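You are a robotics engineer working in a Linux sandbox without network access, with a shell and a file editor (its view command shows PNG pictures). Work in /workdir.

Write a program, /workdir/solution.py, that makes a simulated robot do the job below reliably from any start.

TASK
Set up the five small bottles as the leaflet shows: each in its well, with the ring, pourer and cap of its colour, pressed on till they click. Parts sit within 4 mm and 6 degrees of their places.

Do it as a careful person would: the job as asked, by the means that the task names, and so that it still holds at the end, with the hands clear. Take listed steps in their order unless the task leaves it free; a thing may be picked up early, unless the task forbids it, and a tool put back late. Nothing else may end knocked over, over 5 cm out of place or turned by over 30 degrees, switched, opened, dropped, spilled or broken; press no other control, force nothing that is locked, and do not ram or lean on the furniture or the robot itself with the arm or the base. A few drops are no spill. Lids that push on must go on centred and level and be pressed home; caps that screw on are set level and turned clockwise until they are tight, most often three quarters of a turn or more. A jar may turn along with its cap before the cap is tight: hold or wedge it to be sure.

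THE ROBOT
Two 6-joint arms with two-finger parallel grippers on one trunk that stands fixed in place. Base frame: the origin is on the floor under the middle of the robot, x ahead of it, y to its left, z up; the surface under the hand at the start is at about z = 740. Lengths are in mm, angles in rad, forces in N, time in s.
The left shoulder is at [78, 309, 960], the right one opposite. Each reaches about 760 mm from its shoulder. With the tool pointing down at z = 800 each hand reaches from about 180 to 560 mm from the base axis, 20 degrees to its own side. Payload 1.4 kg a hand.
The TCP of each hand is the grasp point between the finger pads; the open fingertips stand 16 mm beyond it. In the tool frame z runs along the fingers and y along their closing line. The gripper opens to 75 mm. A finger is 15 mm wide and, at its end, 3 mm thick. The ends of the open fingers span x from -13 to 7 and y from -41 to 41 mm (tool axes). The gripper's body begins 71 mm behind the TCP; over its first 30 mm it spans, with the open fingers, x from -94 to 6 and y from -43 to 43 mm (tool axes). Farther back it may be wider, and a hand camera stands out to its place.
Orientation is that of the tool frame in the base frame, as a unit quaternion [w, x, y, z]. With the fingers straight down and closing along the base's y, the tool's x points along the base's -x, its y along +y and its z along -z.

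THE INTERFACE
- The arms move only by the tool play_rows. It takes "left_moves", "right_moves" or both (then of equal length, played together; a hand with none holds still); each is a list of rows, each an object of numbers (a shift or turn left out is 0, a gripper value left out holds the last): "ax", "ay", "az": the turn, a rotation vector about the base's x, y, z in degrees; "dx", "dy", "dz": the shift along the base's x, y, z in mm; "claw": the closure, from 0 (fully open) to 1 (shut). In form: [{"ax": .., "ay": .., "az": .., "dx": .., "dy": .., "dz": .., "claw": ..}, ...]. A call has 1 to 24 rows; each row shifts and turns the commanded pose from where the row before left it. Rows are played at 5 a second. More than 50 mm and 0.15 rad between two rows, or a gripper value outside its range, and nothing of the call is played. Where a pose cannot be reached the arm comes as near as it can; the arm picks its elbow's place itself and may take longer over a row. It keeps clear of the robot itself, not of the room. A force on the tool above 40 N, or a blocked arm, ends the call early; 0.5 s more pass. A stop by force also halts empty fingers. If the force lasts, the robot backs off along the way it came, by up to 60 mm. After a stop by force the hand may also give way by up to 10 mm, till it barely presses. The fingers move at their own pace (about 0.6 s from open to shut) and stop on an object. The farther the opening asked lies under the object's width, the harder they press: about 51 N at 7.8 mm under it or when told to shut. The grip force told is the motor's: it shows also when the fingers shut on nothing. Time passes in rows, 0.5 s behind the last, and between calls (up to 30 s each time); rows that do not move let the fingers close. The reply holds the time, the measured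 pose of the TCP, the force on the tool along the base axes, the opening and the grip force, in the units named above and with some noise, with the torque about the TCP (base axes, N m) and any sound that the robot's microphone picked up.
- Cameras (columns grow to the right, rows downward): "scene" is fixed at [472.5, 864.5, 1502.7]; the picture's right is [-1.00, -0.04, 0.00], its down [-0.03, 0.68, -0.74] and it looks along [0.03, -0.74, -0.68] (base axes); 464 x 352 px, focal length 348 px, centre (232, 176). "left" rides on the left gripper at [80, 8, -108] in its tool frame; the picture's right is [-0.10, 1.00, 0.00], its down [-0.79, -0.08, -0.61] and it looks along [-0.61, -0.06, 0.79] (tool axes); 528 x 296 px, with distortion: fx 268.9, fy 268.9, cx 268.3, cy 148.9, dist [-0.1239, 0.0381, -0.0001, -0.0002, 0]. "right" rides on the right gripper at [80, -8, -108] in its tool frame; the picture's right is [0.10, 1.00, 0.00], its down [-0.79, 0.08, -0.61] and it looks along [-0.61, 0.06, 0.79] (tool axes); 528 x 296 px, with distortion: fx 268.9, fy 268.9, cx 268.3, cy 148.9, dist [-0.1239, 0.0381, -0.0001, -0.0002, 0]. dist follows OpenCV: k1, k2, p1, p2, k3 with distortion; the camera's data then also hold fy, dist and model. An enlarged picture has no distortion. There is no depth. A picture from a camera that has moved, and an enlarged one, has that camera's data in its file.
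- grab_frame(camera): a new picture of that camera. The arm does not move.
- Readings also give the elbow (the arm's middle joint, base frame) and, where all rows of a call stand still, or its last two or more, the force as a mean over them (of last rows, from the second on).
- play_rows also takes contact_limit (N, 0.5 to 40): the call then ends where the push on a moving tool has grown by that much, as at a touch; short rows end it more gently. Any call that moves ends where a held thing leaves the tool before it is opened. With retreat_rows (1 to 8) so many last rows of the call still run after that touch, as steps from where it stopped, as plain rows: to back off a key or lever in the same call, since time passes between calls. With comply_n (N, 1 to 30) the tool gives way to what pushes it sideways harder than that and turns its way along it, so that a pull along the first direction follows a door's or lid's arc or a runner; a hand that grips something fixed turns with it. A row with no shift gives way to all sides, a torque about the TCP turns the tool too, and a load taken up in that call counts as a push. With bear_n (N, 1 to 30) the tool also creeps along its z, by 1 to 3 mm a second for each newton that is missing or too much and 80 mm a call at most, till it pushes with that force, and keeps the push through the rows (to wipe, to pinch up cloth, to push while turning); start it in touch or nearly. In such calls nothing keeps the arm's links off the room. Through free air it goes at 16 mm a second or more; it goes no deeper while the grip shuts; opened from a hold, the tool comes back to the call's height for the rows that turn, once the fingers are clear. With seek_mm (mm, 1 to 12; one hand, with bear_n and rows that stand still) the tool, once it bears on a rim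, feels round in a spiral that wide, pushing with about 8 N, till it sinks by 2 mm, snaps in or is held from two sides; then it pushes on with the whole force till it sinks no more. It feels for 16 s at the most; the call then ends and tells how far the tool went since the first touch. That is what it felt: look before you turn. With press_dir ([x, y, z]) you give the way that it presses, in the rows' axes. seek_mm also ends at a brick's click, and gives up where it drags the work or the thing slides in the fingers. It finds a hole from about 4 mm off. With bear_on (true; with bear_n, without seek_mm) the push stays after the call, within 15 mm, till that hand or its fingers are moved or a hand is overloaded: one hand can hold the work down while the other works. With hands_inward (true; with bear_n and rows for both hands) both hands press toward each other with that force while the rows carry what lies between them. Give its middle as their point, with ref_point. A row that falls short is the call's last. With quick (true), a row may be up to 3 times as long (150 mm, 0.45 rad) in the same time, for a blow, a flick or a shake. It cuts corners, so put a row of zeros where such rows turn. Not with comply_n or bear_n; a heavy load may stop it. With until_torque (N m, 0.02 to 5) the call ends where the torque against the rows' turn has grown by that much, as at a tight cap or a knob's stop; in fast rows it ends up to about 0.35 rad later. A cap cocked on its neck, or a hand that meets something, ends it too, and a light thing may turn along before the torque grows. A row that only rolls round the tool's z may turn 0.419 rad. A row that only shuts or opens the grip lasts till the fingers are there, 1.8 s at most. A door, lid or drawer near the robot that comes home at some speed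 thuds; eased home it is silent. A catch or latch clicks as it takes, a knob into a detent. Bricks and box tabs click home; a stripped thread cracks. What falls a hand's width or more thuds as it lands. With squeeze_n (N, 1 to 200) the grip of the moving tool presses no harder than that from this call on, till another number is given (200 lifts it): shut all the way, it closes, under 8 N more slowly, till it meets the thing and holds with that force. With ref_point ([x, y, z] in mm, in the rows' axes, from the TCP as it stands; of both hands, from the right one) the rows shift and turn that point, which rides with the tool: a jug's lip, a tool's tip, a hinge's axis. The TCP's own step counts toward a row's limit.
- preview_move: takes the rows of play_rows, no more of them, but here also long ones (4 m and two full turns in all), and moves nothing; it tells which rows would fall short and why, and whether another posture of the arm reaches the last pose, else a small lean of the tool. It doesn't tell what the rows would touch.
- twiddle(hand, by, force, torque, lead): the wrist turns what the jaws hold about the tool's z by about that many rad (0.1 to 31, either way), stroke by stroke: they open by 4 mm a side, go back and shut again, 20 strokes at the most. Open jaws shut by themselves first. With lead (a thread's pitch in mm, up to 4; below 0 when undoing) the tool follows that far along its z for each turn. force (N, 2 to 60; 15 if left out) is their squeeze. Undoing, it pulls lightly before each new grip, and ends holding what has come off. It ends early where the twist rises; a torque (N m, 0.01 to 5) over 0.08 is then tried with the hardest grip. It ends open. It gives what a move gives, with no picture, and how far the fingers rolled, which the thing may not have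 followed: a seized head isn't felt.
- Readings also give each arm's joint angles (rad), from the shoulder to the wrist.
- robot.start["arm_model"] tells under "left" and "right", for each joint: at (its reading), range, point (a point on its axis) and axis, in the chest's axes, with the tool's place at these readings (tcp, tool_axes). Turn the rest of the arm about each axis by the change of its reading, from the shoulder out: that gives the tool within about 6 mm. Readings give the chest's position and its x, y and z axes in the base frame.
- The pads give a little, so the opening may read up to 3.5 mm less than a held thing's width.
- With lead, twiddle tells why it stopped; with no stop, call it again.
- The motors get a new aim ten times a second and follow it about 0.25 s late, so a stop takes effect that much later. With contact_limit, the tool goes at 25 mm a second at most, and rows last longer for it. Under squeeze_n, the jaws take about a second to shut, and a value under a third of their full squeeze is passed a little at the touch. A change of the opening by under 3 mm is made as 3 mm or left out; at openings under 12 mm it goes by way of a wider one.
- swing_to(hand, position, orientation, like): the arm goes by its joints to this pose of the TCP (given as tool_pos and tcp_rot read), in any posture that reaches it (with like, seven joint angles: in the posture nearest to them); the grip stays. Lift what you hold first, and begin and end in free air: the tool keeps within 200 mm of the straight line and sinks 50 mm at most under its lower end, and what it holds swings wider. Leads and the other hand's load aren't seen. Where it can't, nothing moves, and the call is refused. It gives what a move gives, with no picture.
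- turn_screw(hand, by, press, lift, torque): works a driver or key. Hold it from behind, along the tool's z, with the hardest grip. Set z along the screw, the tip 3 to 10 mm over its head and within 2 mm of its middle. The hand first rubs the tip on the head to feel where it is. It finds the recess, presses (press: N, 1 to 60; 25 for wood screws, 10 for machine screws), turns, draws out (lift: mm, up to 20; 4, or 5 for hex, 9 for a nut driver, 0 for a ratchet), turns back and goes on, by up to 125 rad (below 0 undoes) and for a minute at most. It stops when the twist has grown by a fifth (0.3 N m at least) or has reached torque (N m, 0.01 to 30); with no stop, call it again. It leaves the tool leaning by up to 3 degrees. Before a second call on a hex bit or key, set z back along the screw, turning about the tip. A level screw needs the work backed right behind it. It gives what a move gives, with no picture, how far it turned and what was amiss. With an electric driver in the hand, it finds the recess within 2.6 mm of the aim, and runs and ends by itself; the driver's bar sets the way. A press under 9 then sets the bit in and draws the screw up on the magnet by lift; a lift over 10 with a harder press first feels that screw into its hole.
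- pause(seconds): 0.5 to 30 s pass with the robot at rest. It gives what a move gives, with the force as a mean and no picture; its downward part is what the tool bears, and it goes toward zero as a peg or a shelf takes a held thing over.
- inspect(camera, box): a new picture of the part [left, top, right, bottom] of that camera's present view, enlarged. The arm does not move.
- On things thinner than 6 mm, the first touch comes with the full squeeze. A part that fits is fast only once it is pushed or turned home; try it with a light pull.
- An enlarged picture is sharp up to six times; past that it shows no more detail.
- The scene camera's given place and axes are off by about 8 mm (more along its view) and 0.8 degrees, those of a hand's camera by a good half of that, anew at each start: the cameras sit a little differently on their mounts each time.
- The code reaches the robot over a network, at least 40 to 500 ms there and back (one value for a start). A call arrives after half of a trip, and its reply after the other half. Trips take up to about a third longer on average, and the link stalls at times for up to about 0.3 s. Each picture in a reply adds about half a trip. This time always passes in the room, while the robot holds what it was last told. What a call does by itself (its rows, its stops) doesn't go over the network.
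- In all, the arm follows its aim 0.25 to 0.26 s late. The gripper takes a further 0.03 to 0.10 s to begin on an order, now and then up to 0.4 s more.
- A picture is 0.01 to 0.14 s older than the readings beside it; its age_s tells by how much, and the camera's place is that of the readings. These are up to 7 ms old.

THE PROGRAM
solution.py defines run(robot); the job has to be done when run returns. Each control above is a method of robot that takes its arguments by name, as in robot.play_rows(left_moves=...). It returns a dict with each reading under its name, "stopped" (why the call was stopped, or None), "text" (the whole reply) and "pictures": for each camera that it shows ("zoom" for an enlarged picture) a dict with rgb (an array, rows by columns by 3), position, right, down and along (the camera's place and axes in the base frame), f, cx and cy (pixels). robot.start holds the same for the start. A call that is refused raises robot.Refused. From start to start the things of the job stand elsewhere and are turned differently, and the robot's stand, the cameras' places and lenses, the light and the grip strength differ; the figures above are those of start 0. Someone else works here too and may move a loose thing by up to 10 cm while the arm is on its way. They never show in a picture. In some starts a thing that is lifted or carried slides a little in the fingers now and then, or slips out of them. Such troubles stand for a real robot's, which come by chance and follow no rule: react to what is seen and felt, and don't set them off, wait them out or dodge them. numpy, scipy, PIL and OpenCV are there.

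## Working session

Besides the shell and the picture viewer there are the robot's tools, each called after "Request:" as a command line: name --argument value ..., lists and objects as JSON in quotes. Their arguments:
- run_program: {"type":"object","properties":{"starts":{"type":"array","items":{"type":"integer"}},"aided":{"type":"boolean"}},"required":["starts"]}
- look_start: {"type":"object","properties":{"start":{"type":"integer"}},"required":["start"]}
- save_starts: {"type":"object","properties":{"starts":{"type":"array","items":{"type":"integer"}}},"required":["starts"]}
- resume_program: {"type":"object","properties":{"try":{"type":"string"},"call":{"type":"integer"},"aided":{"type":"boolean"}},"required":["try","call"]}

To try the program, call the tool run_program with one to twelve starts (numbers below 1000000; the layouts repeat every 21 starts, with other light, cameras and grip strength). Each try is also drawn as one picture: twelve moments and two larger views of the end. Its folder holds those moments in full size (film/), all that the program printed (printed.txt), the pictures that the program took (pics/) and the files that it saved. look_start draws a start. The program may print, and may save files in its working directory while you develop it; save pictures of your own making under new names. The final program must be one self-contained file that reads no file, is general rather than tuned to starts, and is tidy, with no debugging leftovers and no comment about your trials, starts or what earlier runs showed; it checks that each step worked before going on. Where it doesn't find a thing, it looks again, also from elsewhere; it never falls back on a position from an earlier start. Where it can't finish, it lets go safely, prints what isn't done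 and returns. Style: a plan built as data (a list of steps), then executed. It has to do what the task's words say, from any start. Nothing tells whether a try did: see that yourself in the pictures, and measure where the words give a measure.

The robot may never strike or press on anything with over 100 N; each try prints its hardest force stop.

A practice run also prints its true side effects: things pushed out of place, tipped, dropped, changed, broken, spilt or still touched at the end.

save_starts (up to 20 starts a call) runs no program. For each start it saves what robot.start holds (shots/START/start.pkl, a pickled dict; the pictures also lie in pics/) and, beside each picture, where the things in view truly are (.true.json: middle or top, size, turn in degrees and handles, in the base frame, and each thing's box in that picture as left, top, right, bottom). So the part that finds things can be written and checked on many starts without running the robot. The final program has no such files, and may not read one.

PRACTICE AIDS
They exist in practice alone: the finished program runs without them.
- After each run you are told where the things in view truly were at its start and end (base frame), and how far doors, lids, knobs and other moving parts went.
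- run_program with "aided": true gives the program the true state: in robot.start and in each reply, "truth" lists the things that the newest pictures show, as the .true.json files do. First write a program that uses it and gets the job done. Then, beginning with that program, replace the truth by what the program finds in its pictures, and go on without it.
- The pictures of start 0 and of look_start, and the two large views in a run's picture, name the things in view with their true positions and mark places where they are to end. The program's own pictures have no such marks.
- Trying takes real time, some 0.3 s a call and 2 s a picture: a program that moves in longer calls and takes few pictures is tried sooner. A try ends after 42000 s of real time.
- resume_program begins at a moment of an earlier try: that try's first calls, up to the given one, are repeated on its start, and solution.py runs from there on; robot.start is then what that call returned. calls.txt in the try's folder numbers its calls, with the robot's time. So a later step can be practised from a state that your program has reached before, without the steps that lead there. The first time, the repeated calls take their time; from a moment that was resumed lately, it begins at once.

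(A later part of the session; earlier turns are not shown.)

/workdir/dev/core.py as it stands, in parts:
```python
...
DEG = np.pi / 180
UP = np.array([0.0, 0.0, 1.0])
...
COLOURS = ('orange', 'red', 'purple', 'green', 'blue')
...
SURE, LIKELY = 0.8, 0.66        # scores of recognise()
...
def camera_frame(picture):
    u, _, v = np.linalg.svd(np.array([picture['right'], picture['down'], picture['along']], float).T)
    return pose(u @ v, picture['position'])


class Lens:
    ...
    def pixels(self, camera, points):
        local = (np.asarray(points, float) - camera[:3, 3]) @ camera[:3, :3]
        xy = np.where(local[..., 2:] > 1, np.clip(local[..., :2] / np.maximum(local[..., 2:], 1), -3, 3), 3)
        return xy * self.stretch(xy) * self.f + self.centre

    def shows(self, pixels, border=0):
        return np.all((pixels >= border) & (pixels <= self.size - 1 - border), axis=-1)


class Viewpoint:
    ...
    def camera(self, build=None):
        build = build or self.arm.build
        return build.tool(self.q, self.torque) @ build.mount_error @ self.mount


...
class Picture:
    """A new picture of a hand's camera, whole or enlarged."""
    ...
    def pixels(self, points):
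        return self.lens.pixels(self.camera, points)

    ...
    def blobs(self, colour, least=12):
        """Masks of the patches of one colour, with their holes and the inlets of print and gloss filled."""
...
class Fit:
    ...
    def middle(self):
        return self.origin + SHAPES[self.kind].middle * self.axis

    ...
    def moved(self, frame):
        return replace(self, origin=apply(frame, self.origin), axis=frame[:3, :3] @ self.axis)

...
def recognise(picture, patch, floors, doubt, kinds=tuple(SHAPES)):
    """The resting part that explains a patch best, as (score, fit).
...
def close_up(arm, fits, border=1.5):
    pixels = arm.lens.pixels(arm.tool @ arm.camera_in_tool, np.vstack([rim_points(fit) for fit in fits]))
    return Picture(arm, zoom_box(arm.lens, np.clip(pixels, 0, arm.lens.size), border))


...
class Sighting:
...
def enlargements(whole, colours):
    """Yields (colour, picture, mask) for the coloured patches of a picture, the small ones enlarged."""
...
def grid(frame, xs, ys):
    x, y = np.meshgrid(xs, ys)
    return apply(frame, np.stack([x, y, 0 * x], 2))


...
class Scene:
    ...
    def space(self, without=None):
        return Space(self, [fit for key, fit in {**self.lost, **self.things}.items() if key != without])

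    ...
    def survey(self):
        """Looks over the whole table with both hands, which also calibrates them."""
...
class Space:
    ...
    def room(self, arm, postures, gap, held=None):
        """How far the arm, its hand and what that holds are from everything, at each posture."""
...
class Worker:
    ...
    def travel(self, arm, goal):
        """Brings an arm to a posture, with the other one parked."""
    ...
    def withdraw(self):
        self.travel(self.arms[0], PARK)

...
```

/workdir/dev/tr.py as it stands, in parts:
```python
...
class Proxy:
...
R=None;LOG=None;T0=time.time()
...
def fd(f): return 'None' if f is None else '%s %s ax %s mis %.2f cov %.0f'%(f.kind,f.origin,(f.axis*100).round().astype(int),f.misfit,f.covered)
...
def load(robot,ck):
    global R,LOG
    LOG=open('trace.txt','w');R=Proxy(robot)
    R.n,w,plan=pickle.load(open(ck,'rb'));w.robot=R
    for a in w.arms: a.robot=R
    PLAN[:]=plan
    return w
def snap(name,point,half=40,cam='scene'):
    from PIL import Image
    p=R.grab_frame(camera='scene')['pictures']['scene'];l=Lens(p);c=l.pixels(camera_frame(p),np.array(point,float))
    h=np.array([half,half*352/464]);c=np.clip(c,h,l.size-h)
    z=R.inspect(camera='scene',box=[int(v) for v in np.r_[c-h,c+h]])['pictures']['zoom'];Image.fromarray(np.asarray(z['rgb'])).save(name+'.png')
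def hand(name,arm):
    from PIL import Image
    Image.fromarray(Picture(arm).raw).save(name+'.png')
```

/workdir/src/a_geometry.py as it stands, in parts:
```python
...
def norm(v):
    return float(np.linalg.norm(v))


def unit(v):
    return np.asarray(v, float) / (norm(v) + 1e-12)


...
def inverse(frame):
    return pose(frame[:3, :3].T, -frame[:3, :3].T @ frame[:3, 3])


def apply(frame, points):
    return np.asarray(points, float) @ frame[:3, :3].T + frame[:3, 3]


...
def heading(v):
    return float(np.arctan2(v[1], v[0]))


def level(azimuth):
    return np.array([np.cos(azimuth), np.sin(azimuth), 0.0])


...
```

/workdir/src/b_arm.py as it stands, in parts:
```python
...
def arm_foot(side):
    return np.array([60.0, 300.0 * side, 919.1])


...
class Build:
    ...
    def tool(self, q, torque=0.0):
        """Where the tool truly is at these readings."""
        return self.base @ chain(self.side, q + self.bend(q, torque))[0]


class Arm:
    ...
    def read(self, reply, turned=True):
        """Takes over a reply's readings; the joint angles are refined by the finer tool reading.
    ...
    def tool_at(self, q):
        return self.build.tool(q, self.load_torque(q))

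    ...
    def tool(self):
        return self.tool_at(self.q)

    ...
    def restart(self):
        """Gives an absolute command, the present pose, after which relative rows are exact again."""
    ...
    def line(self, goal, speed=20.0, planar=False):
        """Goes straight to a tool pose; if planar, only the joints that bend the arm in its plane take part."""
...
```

View /workdir/pics/s.png

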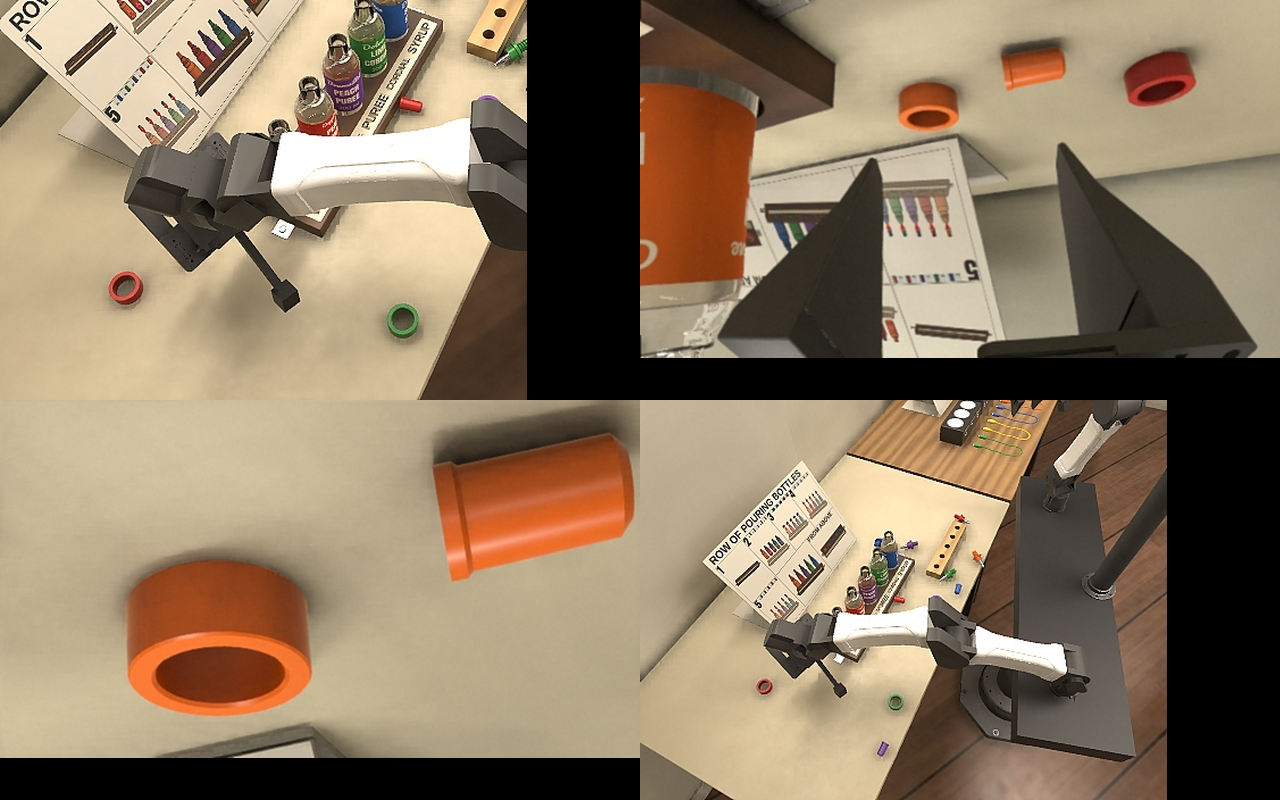

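```bash
cd /workdir/dev && cat > t20.py <<'E'
import tr,pickle,json
from tr import *
from PIL import Image
n,w,plan=pickle.load(open('/workdir/runs/037_start21/ck_0310.pkl','rb'))
a=w.arms[0]
for ar in w.arms:
    b=ar.build.numbers
    print('zeros',b[:6]/DEG,'give',b[6:10]/DEG*1e3*10,'base',b[10:13],b[13:16]/DEG,'mount',b[16:19],b[19:]/DEG)
for k,f in w.scene.things.items(): print(k,f.middle)
d=json.load(open('/workdir/runs/038_start21/pics/350_left.json'));d['rgb']=np.array(Image.open('/workdir/runs/038_start21/pics/350_left.png').convert('RGB'))
q=np.array([-0.077,1.346,0.389,0.86,1.159,-0.545]);a.q=q;a.reading=q
class Rb:
    def grab_frame(s,camera): return {'pictures':{camera:d}}
a.robot=Rb();p=Picture(a);print(p.camera,camera_frame(d),p.viewpoint.mount,a.mount,sep='\n')
for c in('orange','red'):
    for m in p.blobs(c,100):
        s,f=recognise(p,m,w.scene.floors,12.)
        if f: print(c,s,fd(f),f.middle,'local',apply(inverse(p.camera),f.middle),'expected',apply(inverse(p.camera),w.scene.things[f.kind,c].middle))
E
python3 t20.py
```

```text
zeros [-0.  -0.2  0.8 -3.4  1.2  1. ] give [0.6 0.1 3.4 5.4] base [-0.9 -3.3  2.2] [-0.2 -0.8 -0. ] mount [-2.8 -0.7 11.5] [-0.4  0.1  0.1]
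zeros [-0.2 -0.6  0.7 -3.  -0.8 -4.7] give [0.7 0.4 3.7 5.2] base [0.9 3.3 1.3] [ 0.3 -0.7 -0. ] mount [ 0.  -0.3  1.2] [ 0.2  0.2 -0. ]
('pourer', 'purple') [ 499.6 -154.3  755.8]
('pourer', 'blue') [ 599.3 -140.2  755.8]
('ring', 'purple') [391.9  51.5 748. ]
('cap', 'red') [503.7  72.8 748.8]
('ring', 'blue') [445.5 113.5 748. ]
('cap', 'green') [346.1  85.5 748.8]
('ring', 'orange') [737.5 266.7 748. ]
('pourer', 'green') [361.7 -56.4 755.8]
('cap', 'blue') [332.1  -5.  748.8]
('ring', 'red') [799.1 393.7 748. ]
('cap', 'orange') [736.1 338.1 748.8]
('cap', 'purple') [460.3 489.8 748.8]
('ring', 'green') [451.7 373.2 748. ]
('pourer', 'orange') [ 285.  -140.7  755.8]
('pourer', 'red') [ 356.7 -303.   755.8]
('bottle', 'orange') [627.3 220.4 808.5]
('bottle', 'red') [606.5 149.4 808.5]
('bottle', 'purple') [588.1  82.3 808.5]
('bottle', 'green') [571.2  14.2 808.5]
('bottle', 'blue') [554.3 -54.6 808.5]
[[  0.6   0.1   0.8 589.9]
 [  0.8  -0.2  -0.6 371.5]
 [  0.1   1.   -0.2 844.8]
 [  0.    0.    0.    1. ]]
[[  0.6   0.2   0.8 578.3]
 [  0.8  -0.2  -0.6 381. ]
 [  0.    1.   -0.2 851.7]
 [  0.    0.    0.    1. ]]
[[  -0.1   -0.8   -0.6   79.6]
 [   1.    -0.1   -0.1    7.3]
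 [   0.    -0.6    0.8 -107.4]
 [   0.     0.     0.     1. ]]
[[  -0.1   -0.8   -0.6   79.8]
 [   1.    -0.1   -0.1    7.5]
 [   0.    -0.6    0.8 -107.4]
 [   0.     0.     0.     1. ]]
orange 0.9178541141326678 bottle [620.8 201.1 750.2] ax [ -1   0 100] mis 0.13 cov 149 [620.1 201.2 813.2] local [-120.3    5.   128. ] expected [-101.    -2.2  123.8]
orange 0.8574532089775051 ring [733.9 242.7 744.3] ax [  1  -2 100] mis 0.13 cov 123 [734.  242.5 752.3] local [-23.6 -46.6 207.9] expected [ -2.5 -54.8 197.8]
orange 0.9119598617861595 cap [728.  301.9 754.4] ax [43 90 -3] mis 0.03 cov 98 [734.5 315.5 753.8] local [ 35.1 -58.6 166.3] expected [ 53.8 -67.5 155.7]
red 0.9413560066199649 ring [800.  369.2 745.3] ax [ -1   1 100] mis 0.04 cov 125 [800.  369.3 753.3] local [117.1 -60.3 187.5] expected [135.9 -70.1 174. ]
```

```bash
cd /workdir && cat > solution.py <<'E'
import sys;sys.path.insert(0,'/workdir/dev')
import tr
from tr import *
def run(robot):
    w=tr.load(robot,'/workdir/runs/037_start21/ck_0310.pkl');a=w.arms[0];sc=w.scene
    def meas(tag):
        out=[]
        for key in (('ring','orange'),('cap','orange'),('ring','red')):
            g=sc.things[key];px=a.lens.pixels(a.tool@a.camera_in_tool,g.middle)
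            if not a.lens.shows(px,15): continue
            p=close_up(a,[g],3.0)
            r=[recognise(p,m,sc.floors,8.,(key[0],)) for m in p.blobs(key[1],100)]
            s,f=max(r,key=lambda x:x[0],default=(0,None))
            if s>.7: out.append('%s %s'%(key[1][0]+key[0][0],f.middle-g.middle))
        print(tag,a.q/DEG,*out)
    for q in [(-4.4,45,75,20,66,-31),(-4.4,60,50,35,66,-31),(-4.4,68,35,47,66,-31),(-4.4,72,27,50,66,-31),(-12,72,27,50,66,-31),(-4.4,72,27,50,66,-31),(-4.4,68,35,47,90,0),(-4.4,68,35,47,66,0),(-4.4,68,35,47,90,-31),(-4.4,45,75,20,90,0),(-4.4,45,75,20,66,-31)]:
        q=np.array(q)*DEG
        try: w.travel(a,q)
        except Trouble as t: print(t)
        tr.R.pause(seconds=.5);a.read(tr.R.last);meas('')
E
```

```text
(no output)
```

Request:
resume_program --try "037_start21" --call 310

```text
start 21: the program ran to its end; ended at 394 s after 48 calls; force stops 0; side effects: none; picture: runs/039_start21/film.png
truly, at the start (base frame, mm): small vodka bottle middle [493.0, -267.0, 817.0], turned 54.0 degrees; orange neck ring middle [729.0, 266.0, 748.0], turned 53.0 degrees; small schnapps bottle middle [478.0, 210.0, 817.0], turned 88.0 degrees; red neck ring middle [790.0, 394.0, 748.0], turned -34.0 degrees; small puree bottle middle [563.0, -225.0, 817.0], turned 180.0 degrees; purple neck ring middle [382.0, 52.0, 748.0], turned -104.0 degrees; small cordial bottle middle [584.0, 357.0, 817.0], turned 92.0 degrees; green neck ring middle [443.0, 374.0, 748.0], turned -179.0 degrees; small syrup bottle middle [551.0, 459.0, 817.0], turned -14.0 degrees; blue neck ring middle [436.0, 114.0, 748.0], turned -150.0 degrees; orange pourer middle [269.0, -133.0, 752.0], turned 102.0 degrees; orange dust cap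 middle [728.0, 338.0, 749.0], turned 66.0 degrees; red pourer middle [337.0, -302.0, 753.0], turned 111.0 degrees; red dust cap middle [490.0, 65.0, 749.0], turned 176.0 degrees; purple pourer middle [499.0, -152.0, 753.0], turned -172.0 degrees; purple dust cap middle [452.0, 491.0, 749.0], turned 74.0 degrees
truly, at the end (base frame, mm): small vodka bottle middle [619.0, 220.0, 823.0], turned 85.0 degrees; orange neck ring middle [729.0, 266.0, 748.0], turned 53.0 degrees; small schnapps bottle middle [599.0, 153.0, 823.0], turned 85.0 degrees; red neck ring middle [790.0, 394.0, 748.0], turned -34.0 degrees; small puree bottle middle [581.0, 81.0, 823.0], turned -153.0 degrees; small cordial bottle middle [562.0, 13.0, 823.0], turned 55.0 degrees; green neck ring middle [443.0, 374.0, 748.0], turned -179.0 degrees; small syrup bottle middle [543.0, -56.0, 823.0], turned -68.0 degrees; orange pourer middle [269.0, -133.0, 752.0], turned 102.0 degrees; orange dust cap middle [728.0, 338.0, 749.0], turned 66.0 degrees; red pourer middle [337.0, -302.0, 753.0], turned 111.0 degrees; purple pourer middle [499.0, -152.0, 753.0], turned -172.0 degrees; purple dust cap middle [452.0, 491.0, 749.0], turned 74.0 degrees; green pourer middle [359.0, -49.0, 752.0], turned 7.0 degrees; blue pourer middle [598.0, -152.0, 753.0], turned -36.0 degrees; leaflet middle [828.0, 16.0, 873.0], turned -105.0 degrees
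 [ -4.6  45.1  74.5  20.3  66.2 -31.3] or [ 0.6 -1.3 -2.2]
 [ -4.4  60.1  50.   34.8  66.1 -30.9] or [ 0.9 -3.3 -2.5]
 [ -4.   68.4  34.3  47.3  66.  -31.4] or [ -1.6 -11.    1.8] oc [-3.2 -9.9  3.5] rr [  0.3 -11.4   1.6]
 [ -4.3  72.5  26.1  50.5  66.  -31.1] or [ -3.8 -19.3   4.6] rr [ -0.4 -20.3   4.7]
 [-11.9  71.9  26.9  49.9  66.2 -30.8] or [ -3.  -18.1   5.2] oc [ -4.3 -15.3   7.1] rr [ -0.1 -18.9   5.6]
 [ -4.5  73.3  28.   49.5  66.  -31.4] or [ -3.2 -20.9   4.4] oc [ -4.2 -19.4   6. ] rr [  0.  -22.    4.8]
 [-4.3 68.3 34.4 47.  90.  -0. ] or [ -1.3 -12.8   1.6] oc [ -2.9 -12.    3.6] rr [  0.7 -13.3   2.2]
 [-4.4 67.7 34.3 48.  66.  -0.1] or [ -1.1 -12.4   1.8] oc [ -2.3 -12.1   3.4] rr [  0.3 -13.    2.3]
 [ -4.4  69.   34.9  46.7  90.2 -31.2] oc [-4.2 -9.8  3.4] rr [  0.6 -12.2   1.2]
 [-4.6 44.9 74.8 20.  89.9 -0.2] or [ 0.4 -2.3 -2.3] oc [-2.6 -1.7 -0.2] rr [ 0.8 -1.9 -2.2]
 [ -4.4  45.   75.5  19.8  66.  -31. ] or [ 0.5 -3.4 -1.8]
```

```bash
cd /workdir && cat > solution.py <<'E'
import sys;sys.path.insert(0,'/workdir/dev')
import tr
from tr import *
def run(robot):
    w=tr.load(robot,'/workdir/runs/037_start21/ck_0310.pkl');a=w.arms[0];sc=w.scene
    def meas(tag):
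        out=[]
        for key in (('ring','orange'),('ring','red'),('ring','green')):
            g=sc.things[key];px=a.lens.pixels(a.tool@a.camera_in_tool,g.middle)
            if not a.lens.shows(px,15): continue
            p=close_up(a,[g],3.0)
            r=[recognise(p,m,sc.floors,8.,(key[0],)) for m in p.blobs(key[1],100)]
            s,f=max(r,key=lambda x:x[0],default=(0,None))
            if s>.7: out.append('%s %s'%(key[1][0]+key[0][0],f.middle-g.middle))
        print(tag,a.q/DEG,a.tool[:3,3].round(),*out,tr.R.last.get('left_ft_force',''))
    for q in [(45,60,20),(45,45,40),(45,35,50),(45,27,60),(55,27,50),(62,27,45),(67,27,40),(72,27,35),(77,27,20),(77,40,0),(77,50,-15),(67,50,0),(60,75,-20),(45,75,10)]:
        q=np.r_[-12,q,90,0]*DEG
        try: w.travel(a,q)
        except Trouble as t: print(t)
        r=tr.R.pause(seconds=.5);a.read(r);meas(str(r['left_ft_force']))
E
```

```text
(no output)
```

Request:
resume_program --try "037_start21" --call 310

```text
start 21: the program ran to its end; ended at 395 s after 30 calls; force stops 0; side effects: none; picture: runs/040_start21/film.png
truly, at the start (base frame, mm): small vodka bottle middle [493.0, -267.0, 817.0], turned 54.0 degrees; orange neck ring middle [729.0, 266.0, 748.0], turned 53.0 degrees; small schnapps bottle middle [478.0, 210.0, 817.0], turned 88.0 degrees; red neck ring middle [790.0, 394.0, 748.0], turned -34.0 degrees; small puree bottle middle [563.0, -225.0, 817.0], turned 180.0 degrees; purple neck ring middle [382.0, 52.0, 748.0], turned -104.0 degrees; small cordial bottle middle [584.0, 357.0, 817.0], turned 92.0 degrees; green neck ring middle [443.0, 374.0, 748.0], turned -179.0 degrees; small syrup bottle middle [551.0, 459.0, 817.0], turned -14.0 degrees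; blue neck ring middle [436.0, 114.0, 748.0], turned -150.0 degrees; orange pourer middle [269.0, -133.0, 752.0], turned 102.0 degrees; orange dust cap middle [728.0, 338.0, 749.0], turned 66.0 degrees; red pourer middle [337.0, -302.0, 753.0], turned 111.0 degrees; red dust cap middle [490.0, 65.0, 749.0], turned 176.0 degrees; purple pourer middle [499.0, -152.0, 753.0], turned -172.0 degrees; purple dust cap middle [452.0, 491.0, 749.0], turned 74.0 degrees
truly, at the end (base frame, mm): small vodka bottle middle [619.0, 220.0, 823.0], turned 85.0 degrees; small schnapps bottle middle [599.0, 153.0, 823.0], turned 85.0 degrees; red neck ring middle [790.0, 394.0, 748.0], turned -34.0 degrees; small puree bottle middle [581.0, 81.0, 823.0], turned -153.0 degrees; purple neck ring middle [382.0, 52.0, 748.0], turned -104.0 degrees; small cordial bottle middle [562.0, 13.0, 823.0], turned 55.0 degrees; green neck ring middle [443.0, 374.0, 748.0], turned -179.0 degrees; small syrup bottle middle [543.0, -56.0, 823.0], turned -68.0 degrees; orange pourer middle [269.0, -133.0, 752.0], turned 102.0 degrees; orange dust cap middle [728.0, 338.0, 749.0], turned 66.0 degrees; red pourer middle [337.0, -302.0, 753.0], turned 111.0 degrees; red dust cap middle [490.0, 65.0, 749.0], turned 176.0 degrees; purple pourer middle [499.0, -152.0, 753.0], turned -172.0 degrees; purple dust cap middle [452.0, 491.0, 749.0], turned 74.0 degrees; green pourer middle [359.0, -49.0, 752.0], turned 7.0 degrees; blue pourer middle [598.0, -152.0, 753.0], turned -36.0 degrees
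[-2.1, -1.0, -0.8] [-11.9  45.4  59.4  20.   90.5   0.1] [682. 433. 974.] [-2.1, -1.0, -0.8]
[-0.3, -0.1, -0.9] [-11.8  44.8  45.   39.9  90.1  -0.1] [ 660.  426. 1027.] [-0.3, -0.1, -0.9]
[1.2, -0.2, 0.6] [-12.   46.4  32.9  51.1  89.9   0.1] [ 648.  425. 1063.] [1.2, -0.2, 0.6]
[2.0, -0.1, 1.3] [-11.8  45.8  24.4  61.2  89.9   0.1] [ 625.  418. 1099.] [2.0, -0.1, 1.3]
[-2.2, -0.7, 0.1] [-12.2  56.   25.   50.8  89.8  -0. ] [ 674.  432. 1019.] [-2.2, -0.7, 0.1]
[-3.2, -0.2, -1.3] [-11.8  63.1  25.6  45.3  90.3  -0.1] [694. 433. 952.] [-3.2, -0.2, -1.3]
[-1.9, -0.7, -0.4] [-12.   68.9  24.1  41.   89.9   0.2] [708. 436. 909.] [-1.9, -0.7, -0.4]
[-0.7, -0.2, 0.9] [-12.   72.8  25.3  35.6  90.   -0.2] [717. 439. 869.] [-0.7, -0.2, 0.9]
[-2.1, -0.7, 0.7] [-12.   77.3  26.5  20.4  89.9   0.2] [752. 445. 851.] [-2.1, -0.7, 0.7]
[1.7, 1.5, -0.9] [-12.5  76.7  39.7  -0.   90.1  -0.3] [764. 455. 825.] [1.7, 1.5, -0.9]
[0.0, 0.1, 1.0] [-11.9  76.5  50.  -15.3  90.    0.1] [763. 446. 803.] 
[0.7, -0.5, -0.8] [-12.1  67.2  49.8   0.2  90.1  -0.1] [749. 447. 861.] [0.7, -0.5, -0.8]
[2.9, 0.9, -0.6] [-12.   59.9  74.9 -19.8  90.    0.1] [710. 437. 829.] rr [-1.3  0.8 -2.2] 
[2.9, 0.1, -0.4] [-12.   45.   75.4   9.5  90.2  -0.3] [655. 426. 892.] [2.9, 0.1, -0.4]
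```

```bash
cd /workdir && python3 - <<'E'
s=open('solution.py').read()
i=s.index("    for q in [");j=s.index("        q=np.r_")
s=s[:i]+"    for q in [(45,60,65),(45,45,80),(45,35,84),(45,27,84),(55,27,82),(62,27,70),(67,27,60),(72,27,50),(72,40,25),(72,50,15),(65,50,25),(55,50,55),(45,75,20)]:\n"+s[j:]
s=s.replace(",tr.R.last.get('left_ft_force','')","")
open('solution.py','w').write(s)
E
```

```text
(no output)
```

Request:
resume_program --try "037_start21" --call 310

```text
start 21: the program ran to its end; ended at 394 s after 49 calls; force stops 0; side effects: none; picture: runs/041_start21/film.png
truly, at the start (base frame, mm): small vodka bottle middle [493.0, -267.0, 817.0], turned 54.0 degrees; orange neck ring middle [729.0, 266.0, 748.0], turned 53.0 degrees; small schnapps bottle middle [478.0, 210.0, 817.0], turned 88.0 degrees; red neck ring middle [790.0, 394.0, 748.0], turned -34.0 degrees; small puree bottle middle [563.0, -225.0, 817.0], turned 180.0 degrees; purple neck ring middle [382.0, 52.0, 748.0], turned -104.0 degrees; small cordial bottle middle [584.0, 357.0, 817.0], turned 92.0 degrees; green neck ring middle [443.0, 374.0, 748.0], turned -179.0 degrees; small syrup bottle middle [551.0, 459.0, 817.0], turned -14.0 degrees; blue neck ring middle [436.0, 114.0, 748.0], turned -150.0 degrees; orange pourer middle [269.0, -133.0, 752.0], turned 102.0 degrees; orange dust cap middle [728.0, 338.0, 749.0], turned 66.0 degrees; red pourer middle [337.0, -302.0, 753.0], turned 111.0 degrees; red dust cap middle [490.0, 65.0, 749.0], turned 176.0 degrees; purple pourer middle [499.0, -152.0, 753.0], turned -172.0 degrees; purple dust cap middle [452.0, 491.0, 749.0], turned 74.0 degrees
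truly, at the end (base frame, mm): small vodka bottle middle [619.0, 220.0, 823.0], turned 85.0 degrees; small schnapps bottle middle [599.0, 153.0, 823.0], turned 85.0 degrees; red neck ring middle [790.0, 394.0, 748.0], turned -34.0 degrees; small puree bottle middle [581.0, 81.0, 823.0], turned -153.0 degrees; purple neck ring middle [382.0, 52.0, 748.0], turned -104.0 degrees; small cordial bottle middle [562.0, 13.0, 823.0], turned 55.0 degrees; green neck ring middle [443.0, 374.0, 748.0], turned -179.0 degrees; small syrup bottle middle [543.0, -56.0, 823.0], turned -68.0 degrees; orange pourer middle [269.0, -133.0, 752.0], turned 102.0 degrees; orange dust cap middle [728.0, 338.0, 749.0], turned 66.0 degrees; red pourer middle [337.0, -302.0, 753.0], turned 111.0 degrees; red dust cap middle [490.0, 65.0, 749.0], turned 176.0 degrees; purple pourer middle [499.0, -152.0, 753.0], turned -172.0 degrees; purple dust cap middle [452.0, 491.0, 749.0], turned 74.0 degrees; green pourer middle [359.0, -49.0, 752.0], turned 7.0 degrees; blue pourer middle [598.0, -152.0, 753.0], turned -36.0 degrees
[-1.7, 0.5, -0.1] [-12.   45.3  59.5  65.3  90.2   0.1] [516. 397. 897.] or [ 0.6  1.1 -2.2] rr [ 0.   1.7 -2.1]
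[0.3, 0.1, -0.5] [-11.9  44.9  44.8  80.   89.9  -0.3] [510. 395. 964.] or [ 0.6 -0.3  0. ] rr [ 1.3 -0.1 -0.7]
[-1.2, -0.7, -1.2] [-11.6  45.4  34.   84.5  90.    0.1] [ 522.  395. 1009.] or [-0.4 -2.8  1.1] rr [ 0.6 -2.9  0.5]
the left arm did not arrive
[-0.5, -0.2, 0.5] [-11.9  46.3  22.1  85.8  90.   -0.4] [ 540.  401. 1057.] or [ -4.2 -14.3   5.5] rr [ -0.8 -15.8   5.1]
[-2.2, -0.9, -0.6] [-11.9  56.3  25.1  82.8  89.9   0.1] [554. 404. 961.] or [ -4.1 -16.    4.9] rr [ -0.7 -17.3   4.8]
[-0.2, 0.6, 0.8] [-12.   64.1  25.6  70.3  89.9   0. ] [600. 414. 898.] or [ -4.  -17.5   4.5] rr [ -0.7 -18.8   4.9]
[0.1, 0.2, 0.8] [-11.9  68.4  24.5  61.3  90.2   0. ] [633. 420. 871.] or [ -4.7 -18.7   3.7] rr [ -1.7 -19.8   4.6]
[0.8, -0.6, 1.2] [-12.   73.1  25.   50.6  90.   -0.1] [665. 428. 836.] or [ -5.8 -18.4   4.3] rr [ -1.8 -20.    4.3]
[2.7, 1.1, 0.0] [-12.6  71.6  40.6  24.2  90.   -0.1] [703. 442. 805.] rr [ 0.1 -6.7 -0.7]
[0.7, 0.3, 1.6] [-12.   71.5  50.1  14.5  90.    0. ] [696. 433. 767.]
[0.4, 0.7, -1.4] [-12.   64.9  49.3  24.6  90.   -0. ] [684. 432. 821.] rr [-0.1 -0.  -2.5]
[1.8, 0.3, -0.2] [-12.   55.5  49.7  55.2  90.1  -0.1] [585. 411. 864.] or [ 0.9 -1.1 -2.1] rr [ 0.7 -0.6 -1.8]
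[2.7, 1.0, -0.6] [-12.1  45.   74.6  20.1  89.9  -0. ] [623. 419. 871.] or [ 0.1 -0.3 -2.4] rr [-0.8  0.5 -1.8]
```

```bash
cd /workdir
cat > solution.py <<'E'
import sys;sys.path.insert(0,'/workdir/dev')
import tr,core
from tr import *
def run(robot):
    tr.LOG=open('trace.txt','w');tr.R=R=Proxy(robot);tr.KEEP=False
    truth=dict(R.truth);rec=[]
    cal=core.calibrate
    def c2(arms,s,*a): rec.extend(s);return cal(arms,s,*a)
    core.calibrate=c2
    seen={}
    class P2(Proxy):
        def __getattr__(s,name):
            f=Proxy.__getattr__(s,name)
            def g(**k): r=f(**k);seen.update(s.truth);return r
            return g
    tr.R=R=P2(robot)
    w=Worker(R);w.scene.survey();sc=w.scene;n0=len(rec);rng=np.random.default_rng(1)
    for a in w.arms:
        qs=[]
        while len(qs)<26:
            j2,j3,p=rng.uniform(25,74),rng.uniform(26,70),rng.uniform(45,100)
            q=np.array([rng.uniform(-25,50),j2,j3,p+90-j2-j3,rng.uniform(70,110),rng.uniform(-40,40)])*DEG
            if q[3]>1.45 or sc.space().room(a,[q],75)[0]<35: continue
            cam=a.tool_at(q)@a.camera_in_tool;pts=np.array([f.middle for k,f in sc.things.items() if k[0]!='bottle']);px=a.lens.pixels(cam,pts)
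            if (a.lens.shows(px,15)&(px[:,1]<170)&(np.linalg.norm(pts-cam[:3,3],axis=1)<450)).sum()>=2: qs.append(q)
        for q in sorted(qs,key=lambda q:q[0]):
            try: w.travel(a,q)
            except Trouble as t: a.restart()
            r=R.pause(seconds=.5);a.read(r)
            for colour,pic,mask in enlargements(Picture(a),COLOURS):
                s,f=recognise(pic,mask,sc.floors,8.)
                if s>SURE: rec.append(Sighting(colour,pic.viewpoint,f.moved(inverse(pic.camera)),s))
    w.withdraw()
    for a in w.arms: a.robot=None
    pickle.dump((w.arms,rec,n0,seen,sc.things),open('cal.pkl','wb'));print(n0,len(rec),len(seen))
E
```

```text
(no output)
```

Request:
run_program --starts '[21,35,2,3,4,6]' --aided true

```text
start 21: the program ran to its end; ended at 361 s after 488 calls; force stops 0; side effects: none; picture: runs/042_start21/film.png
truly, at the start (base frame, mm): small vodka bottle middle [493.0, -267.0, 817.0], turned 54.0 degrees; orange neck ring middle [729.0, 266.0, 748.0], turned 53.0 degrees; small schnapps bottle middle [478.0, 210.0, 817.0], turned 88.0 degrees; red neck ring middle [790.0, 394.0, 748.0], turned -34.0 degrees; small puree bottle middle [563.0, -225.0, 817.0], turned 180.0 degrees; purple neck ring middle [382.0, 52.0, 748.0], turned -104.0 degrees; small cordial bottle middle [584.0, 357.0, 817.0], turned 92.0 degrees; green neck ring middle [443.0, 374.0, 748.0], turned -179.0 degrees; small syrup bottle middle [551.0, 459.0, 817.0], turned -14.0 degrees; blue neck ring middle [436.0, 114.0, 748.0], turned -150.0 degrees; orange pourer middle [269.0, -133.0, 752.0], turned 102.0 degrees; orange dust cap middle [728.0, 338.0, 749.0], turned 66.0 degrees; red pourer middle [337.0, -302.0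, 753.0], turned 111.0 degrees; red dust cap middle [490.0, 65.0, 749.0], turned 176.0 degrees; purple pourer middle [499.0, -152.0, 753.0], turned -172.0 degrees; purple dust cap middle [452.0, 491.0, 749.0], turned 74.0 degrees
truly, at the end (base frame, mm): small vodka bottle middle [493.0, -267.0, 817.0], turned 54.0 degrees; orange neck ring middle [729.0, 266.0, 748.0], turned 53.0 degrees; small schnapps bottle middle [478.0, 210.0, 817.0], turned 88.0 degrees; red neck ring middle [790.0, 394.0, 748.0], turned -34.0 degrees; small puree bottle middle [563.0, -225.0, 817.0], turned 180.0 degrees; purple neck ring middle [382.0, 52.0, 748.0], turned -104.0 degrees; small cordial bottle middle [584.0, 357.0, 817.0], turned 92.0 degrees; green neck ring middle [443.0, 374.0, 748.0], turned -179.0 degrees; small syrup bottle middle [551.0, 459.0, 817.0], turned -14.0 degrees; blue neck ring middle [436.0, 114.0, 748.0], turned -150.0 degrees; orange pourer middle [269.0, -133.0, 752.0], turned 102.0 degrees; orange dust cap middle [728.0, 338.0, 749.0], turned 66.0 degrees; red pourer middle [337.0, -302.0, 753.0], turned 111.0 degrees; red dust cap middle [490.0, 65.0, 749.0], turned 176.0 degrees; purple pourer middle [499.0, -152.0, 753.0], turned -172.0 degrees; purple dust cap middle [452.0, 491.0, 749.0], turned 74.0 degrees
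128 366 16

start 35: the program ran to its end; ended at 488 s after 506 calls; force stops 0; side effects: none; picture: runs/042_start35/film.png
truly, at the start (base frame, mm): small vodka bottle middle [472.0, -245.0, 817.0], turned -64.0 degrees; orange neck ring middle [434.0, 390.0, 748.0], turned -24.0 degrees; small schnapps bottle middle [437.0, 557.0, 817.0], turned -16.0 degrees; red neck ring middle [465.0, 470.0, 748.0], turned 87.0 degrees; small puree bottle middle [564.0, -321.0, 817.0], turned 41.0 degrees; purple neck ring middle [382.0, 106.0, 748.0], turned 7.0 degrees; small cordial bottle middle [567.0, 410.0, 817.0], turned 26.0 degrees; green neck ring middle [648.0, 273.0, 748.0], turned -152.0 degrees; small syrup bottle middle [532.0, 318.0, 817.0], turned 76.0 degrees; blue neck ring middle [420.0, 169.0, 748.0], turned -18.0 degrees; orange pourer middle [502.0, 95.0, 776.0], turned -27.0 degrees; orange dust cap middle [392.0, 297.0, 749.0], turned -128.0 degrees; red pourer middle [391.0, -309.0, 753.0], turned -167.0 degrees; red dust cap middle [476.0, -156.0, 749.0], turned -104.0 degrees; purple pourer middle [288.0, 6.0, 752.0], turned 86.0 degrees; purple dust cap middle [362.0, 235.0, 749.0], turned -129.0 degrees
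truly, at the end (base frame, mm): small vodka bottle middle [472.0, -245.0, 817.0], turned -64.0 degrees; orange neck ring middle [434.0, 390.0, 748.0], turned -24.0 degrees; small schnapps bottle middle [437.0, 557.0, 817.0], turned -16.0 degrees; red neck ring middle [465.0, 470.0, 748.0], turned 87.0 degrees; small puree bottle middle [564.0, -321.0, 817.0], turned 41.0 degrees; purple neck ring middle [382.0, 106.0, 748.0], turned 7.0 degrees; small cordial bottle middle [567.0, 410.0, 817.0], turned 26.0 degrees; green neck ring middle [648.0, 273.0, 748.0], turned -152.0 degrees; small syrup bottle middle [532.0, 318.0, 817.0], turned 76.0 degrees; blue neck ring middle [420.0, 169.0, 748.0], turned -18.0 degrees; orange pourer middle [502.0, 95.0, 776.0], turned -27.0 degrees; orange dust cap middle [392.0, 297.0, 749.0], turned -128.0 degrees; red pourer middle [391.0, -309.0, 753.0], turned -167.0 degrees; red dust cap middle [476.0, -156.0, 749.0], turned -104.0 degrees; purple pourer middle [288.0, 6.0, 752.0], turned 86.0 degrees; purple dust cap middle [362.0, 235.0, 749.0], turned -129.0 degrees
128 367 17

start 2: the program ran to its end; ended at 462 s after 497 calls; force stops 0; side effects: none; picture: runs/042_start2/film.png
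truly, at the start (base frame, mm): small vodka bottle middle [327.0, -250.0, 817.0], turned 160.0 degrees; orange neck ring middle [366.0, 439.0, 748.0], turned -103.0 degrees; small schnapps bottle middle [573.0, 493.0, 817.0], turned 147.0 degrees; red neck ring middle [696.0, 402.0, 748.0], turned 73.0 degrees; small puree bottle middle [513.0, -152.0, 817.0], turned 104.0 degrees; purple neck ring middle [339.0, 186.0, 748.0], turned 40.0 degrees; small cordial bottle middle [689.0, 661.0, 817.0], turned -84.0 degrees; green neck ring middle [464.0, 321.0, 748.0], turned -115.0 degrees; small syrup bottle middle [557.0, 593.0, 817.0], turned 144.0 degrees; blue neck ring middle [479.0, 459.0, 748.0], turned 8.0 degrees; orange pourer middle [248.0, -40.0, 753.0], turned -105.0 degrees; orange dust cap middle [404.0, 502.0, 749.0], turned 19.0 degrees; red pourer middle [314.0, 77.0, 753.0], turned -17.0 degrees; red dust cap middle [413.0, 402.0, 749.0], turned -40.0 degrees; purple pourer middle [542.0, -70.0, 753.0], turned 163.0 degrees; purple dust cap middle [659.0, 332.0, 749.0], turned -136.0 degrees
truly, at the end (base frame, mm): small vodka bottle middle [327.0, -250.0, 817.0], turned 160.0 degrees; orange neck ring middle [366.0, 439.0, 748.0], turned -103.0 degrees; small schnapps bottle middle [573.0, 493.0, 817.0], turned 147.0 degrees; red neck ring middle [696.0, 402.0, 748.0], turned 73.0 degrees; small puree bottle middle [513.0, -152.0, 817.0], turned 104.0 degrees; purple neck ring middle [339.0, 186.0, 748.0], turned 40.0 degrees; small cordial bottle middle [689.0, 661.0, 817.0], turned -84.0 degrees; green neck ring middle [464.0, 321.0, 748.0], turned -115.0 degrees; small syrup bottle middle [557.0, 593.0, 817.0], turned 144.0 degrees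; blue neck ring middle [479.0, 459.0, 748.0], turned 8.0 degrees; orange pourer middle [248.0, -40.0, 753.0], turned -105.0 degrees; orange dust cap middle [404.0, 502.0, 749.0], turned 19.0 degrees; red pourer middle [314.0, 77.0, 753.0], turned -17.0 degrees; red dust cap middle [413.0, 402.0, 749.0], turned -40.0 degrees; purple pourer middle [542.0, -70.0, 753.0], turned 163.0 degrees; purple dust cap middle [659.0, 332.0, 749.0], turned -136.0 degrees
117 346 16

start 3: the program ran to its end; ended at 506 s after 479 calls; force stops 0; side effects: none; picture: runs/042_start3/film.png
truly, at the start (base frame, mm): small vodka bottle middle [602.0, -208.0, 817.0], turned 24.0 degrees; orange neck ring middle [317.0, 150.0, 748.0], turned -9.0 degrees; small schnapps bottle middle [605.0, 489.0, 817.0], turned -164.0 degrees; red neck ring middle [559.0, 654.0, 748.0], turned -114.0 degrees; small puree bottle middle [421.0, -162.0, 817.0], turned 149.0 degrees; purple neck ring middle [367.0, 95.0, 748.0], turned -141.0 degrees; small cordial bottle middle [498.0, 540.0, 817.0], turned 126.0 degrees; green neck ring middle [419.0, 527.0, 748.0], turned 131.0 degrees; small syrup bottle middle [378.0, 201.0, 817.0], turned 55.0 degrees; blue neck ring middle [400.0, 313.0, 748.0], turned -78.0 degrees; orange pourer middle [258.0, 42.0, 753.0], turned -113.0 degrees; orange dust cap middle [338.0, 335.0, 749.0], turned 141.0 degrees; red dust cap middle [637.0, 416.0, 749.0], turned -1.0 degrees; purple pourer middle [421.0, -321.0, 753.0], turned 50.0 degrees; purple dust cap middle [375.0, 402.0, 749.0], turned 79.0 degrees; green pourer middle [384.0, -280.0, 753.0], turned 48.0 degrees
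truly, at the end (base frame, mm): small vodka bottle middle [602.0, -208.0, 817.0], turned 24.0 degrees; small schnapps bottle middle [605.0, 489.0, 817.0], turned -164.0 degrees; red neck ring middle [559.0, 654.0, 748.0], turned -114.0 degrees; small puree bottle middle [421.0, -162.0, 817.0], turned 149.0 degrees; small cordial bottle middle [498.0, 540.0, 817.0], turned 126.0 degrees; green neck ring middle [419.0, 527.0, 748.0], turned 131.0 degrees; small syrup bottle middle [378.0, 201.0, 817.0], turned 55.0 degrees; blue neck ring middle [400.0, 313.0, 748.0], turned -78.0 degrees; orange dust cap middle [338.0, 335.0, 749.0], turned 141.0 degrees; red pourer middle [208.0, -241.0, 752.0], turned -86.0 degrees; red dust cap middle [637.0, 416.0, 749.0], turned -1.0 degrees; purple pourer middle [421.0, -321.0, 753.0], turned 50.0 degrees; purple dust cap middle [375.0, 402.0, 749.0], turned 79.0 degrees; green pourer middle [384.0, -280.0, 753.0], turned 48.0 degrees; green dust cap middle [442.0, 444.0, 749.0], turned 173.0 degrees; blue pourer middle [463.0, -73.0, 753.0], turned -93.0 degrees
98 266 17

start 4: the program ran to its end; ended at 438 s after 481 calls; force stops 0; side effects: none; picture: runs/042_start4/film.png
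truly, at the start (base frame, mm): small vodka bottle middle [263.0, -244.0, 817.0], turned 151.0 degrees; orange neck ring middle [411.0, 540.0, 748.0], turned -42.0 degrees; small schnapps bottle middle [568.0, 655.0, 817.0], turned -84.0 degrees; red neck ring middle [342.0, 178.0, 748.0], turned 149.0 degrees; small puree bottle middle [570.0, -66.0, 817.0], turned -16.0 degrees; purple neck ring middle [374.0, 480.0, 748.0], turned -59.0 degrees; small cordial bottle middle [625.0, 720.0, 817.0], turned 151.0 degrees; green neck ring middle [636.0, 359.0, 748.0], turned -28.0 degrees; small syrup bottle middle [612.0, 563.0, 817.0], turned -63.0 degrees; blue neck ring middle [408.0, 344.0, 748.0], turned -16.0 degrees; orange pourer middle [257.0, 110.0, 753.0], turned -67.0 degrees; orange dust cap middle [643.0, 443.0, 749.0], turned 52.0 degrees; red pourer middle [414.0, -33.0, 753.0], turned 101.0 degrees; red dust cap middle [330.0, 257.0, 749.0], turned 19.0 degrees; purple pourer middle [373.0, -1.0, 752.0], turned -118.0 degrees; purple dust cap middle [493.0, 461.0, 749.0], turned 140.0 degrees
truly, at the end (base frame, mm): small vodka bottle middle [263.0, -244.0, 817.0], turned 151.0 degrees; orange neck ring middle [411.0, 540.0, 748.0], turned -42.0 degrees; small schnapps bottle middle [568.0, 655.0, 817.0], turned -84.0 degrees; red neck ring middle [342.0, 178.0, 748.0], turned 149.0 degrees; small puree bottle middle [570.0, -66.0, 817.0], turned -16.0 degrees; purple neck ring middle [374.0, 480.0, 748.0], turned -59.0 degrees; small cordial bottle middle [625.0, 720.0, 817.0], turned 151.0 degrees; green neck ring middle [636.0, 359.0, 748.0], turned -28.0 degrees; small syrup bottle middle [612.0, 563.0, 817.0], turned -63.0 degrees; blue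 neck ring middle [408.0, 344.0, 748.0], turned -16.0 degrees; orange pourer middle [257.0, 110.0, 753.0], turned -67.0 degrees; orange dust cap middle [643.0, 443.0, 749.0], turned 52.0 degrees; red pourer middle [414.0, -33.0, 753.0], turned 101.0 degrees; red dust cap middle [330.0, 257.0, 749.0], turned 19.0 degrees; purple pourer middle [373.0, -1.0, 752.0], turned -118.0 degrees; purple dust cap middle [493.0, 461.0, 749.0], turned 140.0 degrees
101 313 16

start 6: the program ran to its end; ended at 507 s after 524 calls; force stops 0; side effects: none; picture: runs/042_start6/film.png
truly, at the start (base frame, mm): small vodka bottle middle [531.0, -356.0, 817.0], turned 28.0 degrees; orange neck ring middle [339.0, 69.0, 748.0], turned -117.0 degrees; small schnapps bottle middle [526.0, 398.0, 817.0], turned -36.0 degrees; red neck ring middle [431.0, 304.0, 748.0], turned 99.0 degrees; small puree bottle middle [458.0, -280.0, 817.0], turned 151.0 degrees; purple neck ring middle [585.0, -219.0, 748.0], turned -154.0 degrees; small cordial bottle middle [455.0, 455.0, 817.0], turned -65.0 degrees; green neck ring middle [653.0, 261.0, 748.0], turned 44.0 degrees; small syrup bottle middle [753.0, 289.0, 817.0], turned -21.0 degrees; blue neck ring middle [416.0, 127.0, 748.0], turned -93.0 degrees; orange pourer middle [439.0, -176.0, 752.0], turned -87.0 degrees; orange dust cap middle [601.0, 302.0, 749.0], turned -151.0 degrees; red pourer middle [348.0, -301.0, 753.0], turned -126.0 degrees; red dust cap middle [432.0, -19.0, 749.0], turned -129.0 degrees; purple pourer middle [405.0, -248.0, 753.0], turned 125.0 degrees; purple dust cap middle [502.0, 196.0, 749.0], turned -114.0 degrees
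truly, at the end (base frame, mm): small vodka bottle middle [531.0, -356.0, 817.0], turned 28.0 degrees; orange neck ring middle [339.0, 69.0, 748.0], turned -117.0 degrees; small schnapps bottle middle [526.0, 398.0, 817.0], turned -36.0 degrees; red neck ring middle [431.0, 304.0, 748.0], turned 99.0 degrees; small puree bottle middle [458.0, -280.0, 817.0], turned 151.0 degrees; purple neck ring middle [585.0, -219.0, 748.0], turned -154.0 degrees; small cordial bottle middle [455.0, 455.0, 817.0], turned -65.0 degrees; green neck ring middle [653.0, 261.0, 748.0], turned 44.0 degrees; small syrup bottle middle [753.0, 289.0, 817.0], turned -21.0 degrees; blue neck ring middle [416.0, 127.0, 748.0], turned -93.0 degrees; orange pourer middle [439.0, -176.0, 752.0], turned -87.0 degrees; orange dust cap middle [601.0, 302.0, 749.0], turned -151.0 degrees; red pourer middle [348.0, -301.0, 753.0], turned -126.0 degrees; red dust cap middle [432.0, -19.0, 749.0], turned -129.0 degrees; purple pourer middle [405.0, -248.0, 753.0], turned 125.0 degrees; purple dust cap middle [502.0, 196.0, 749.0], turned -114.0 degrees
134 351 17
```

```bash
cd /workdir/dev && cat > t21.py <<'E'
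import tr,pickle,sys
from tr import *
import matplotlib;matplotlib.use('Agg');import matplotlib.pyplot as plt
fig,ax=plt.subplots(6,4,figsize=(16,13))
for i,s in enumerate((21,35,2,3,4,6)):
    arms,rec,n0,seen,things=pickle.load(open(f'/workdir/runs/042_start{s}/cal.pkl','rb'))
    for j,a in enumerate(arms):
        rows=[]
        for k,g in enumerate(rec):
            if g.viewpoint.arm is a and g.key in things and g.key[0]!='bottle' and norm(g.local.middle)<450:
                f=g.fit;cam=g.viewpoint.camera()[:3,3];d=f.middle-things[g.key].middle
                out=level(heading(things[g.key].middle-arm_foot(a.side)));lat=np.cross(UP,out)
                ray=unit(f.middle-cam);lat2=unit(np.cross(UP,ray));perp=np.cross(ray,lat2)
                rows.append((g.viewpoint.q[2]/DEG,g.viewpoint.q[1]/DEG,d@lat,d@out,d[2]))
        r=np.array(rows)
        ax[i,2*j].scatter(r[:,0],r[:,2],c=r[:,1],s=8,vmin=0,vmax=75);ax[i,2*j].set_title(f'{s} {a.name} lat',fontsize=8);ax[i,2*j].grid();ax[i,2*j].set_ylim(-22,22)
        ax[i,2*j+1].scatter(r[:,0],r[:,3],c='r',s=6);ax[i,2*j+1].scatter(r[:,0],r[:,4],c='b',s=6);ax[i,2*j+1].grid();ax[i,2*j+1].set_ylim(-15,15)
    print(s,np.median([things[k].middle[:2]-np.array(t['centre'][:2]) for k,t in seen.items() if k in things and k[0] in('ring','bottle','cap')],axis=0))
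plt.tight_layout();plt.savefig('/workdir/pics/s.png',dpi=90)
E
python3 t21.py
```

```text
Traceback (most recent call last):
  File "/workdir/dev/t21.py", line 3, in <module>
    import matplotlib;matplotlib.use('Agg');import matplotlib.pyplot as plt
    ^^^^^^^^^^^^^^^^^
ModuleNotFoundError: No module named 'matplotlib'
```

```bash
cd /workdir/dev && cat > plot.py <<'E'
import numpy as np,cv2
class Fig:
    def __init__(s,rows,cols,w=380,h=190): s.im=np.full((rows*h,cols*w,3),255,np.uint8);s.w,s.h=w,h
    def ax(s,i,j,xl,yl,title='',dx=10,dy=5):
        s.o=np.array([j*s.w,i*s.h]);s.xl,s.yl=xl,yl
        for x in np.arange(np.ceil(xl[0]/dx)*dx,xl[1],dx): cv2.line(s.im,s.p(x,yl[0]),s.p(x,yl[1]),(225,)*3);cv2.putText(s.im,'%g'%x,s.p(x,yl[0]),0,.3,(0,0,0))
        for y in np.arange(np.ceil(yl[0]/dy)*dy,yl[1],dy): cv2.line(s.im,s.p(xl[0],y),s.p(xl[1],y),(225 if y else 150,)*3);cv2.putText(s.im,'%g'%y,s.p(xl[0],y),0,.3,(0,0,0))
        cv2.putText(s.im,title,tuple(int(v) for v in s.o+(60,12)),0,.4,(0,0,0))
    def p(s,x,y): return (int(s.o[0]+5+(x-s.xl[0])/(s.xl[1]-s.xl[0])*(s.w-15)),int(s.o[1]+s.h-5-(np.clip(y,*s.yl)-s.yl[0])/(s.yl[1]-s.yl[0])*(s.h-10)))
    def dots(s,x,y,c):
        for k,(a,b) in enumerate(zip(x,y)): cv2.circle(s.im,s.p(a,b),2,c if isinstance(c,tuple) else tuple(int(v) for v in cv2.applyColorMap(np.uint8([[np.clip(c[k],0,1)*255]]),cv2.COLORMAP_JET)[0,0]),-1)
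    def save(s,f='/workdir/pics/s.png'): cv2.imwrite(f,s.im)
E
python3 - <<'E'
s=open('t21.py').read()
s=s.replace("import matplotlib;matplotlib.use('Agg');import matplotlib.pyplot as plt\nfig,ax=plt.subplots(6,4,figsize=(16,13))","from plot import Fig;F=Fig(6,4)")
i=s.index("        ax[i,2*j].scatter");j=s.index("    print(s,")
s=s[:i]+"        F.ax(i,2*j,(20,125),(-22,22),f'{s} {a.name} lat');F.dots(r[:,0],r[:,2],r[:,1]/75);F.ax(i,2*j+1,(20,125),(-15,15),'out red, z blue');F.dots(r[:,0],r[:,3],(0,0,255));F.dots(r[:,0],r[:,4],(255,0,0))\n"+s[j:]
s=s.replace("plt.tight_layout();plt.savefig('/workdir/pics/s.png',dpi=90)","F.save()")
open('t21.py','w').write(s)
E
python3 t21.py
```

```text
21 [9.5 0.3]
35 [-6.8  0.9]
2 [3.6 5.2]
3 [-4.4 -2.6]
4 [11.7 -4.9]
6 [ 3.6 -6.8]
```

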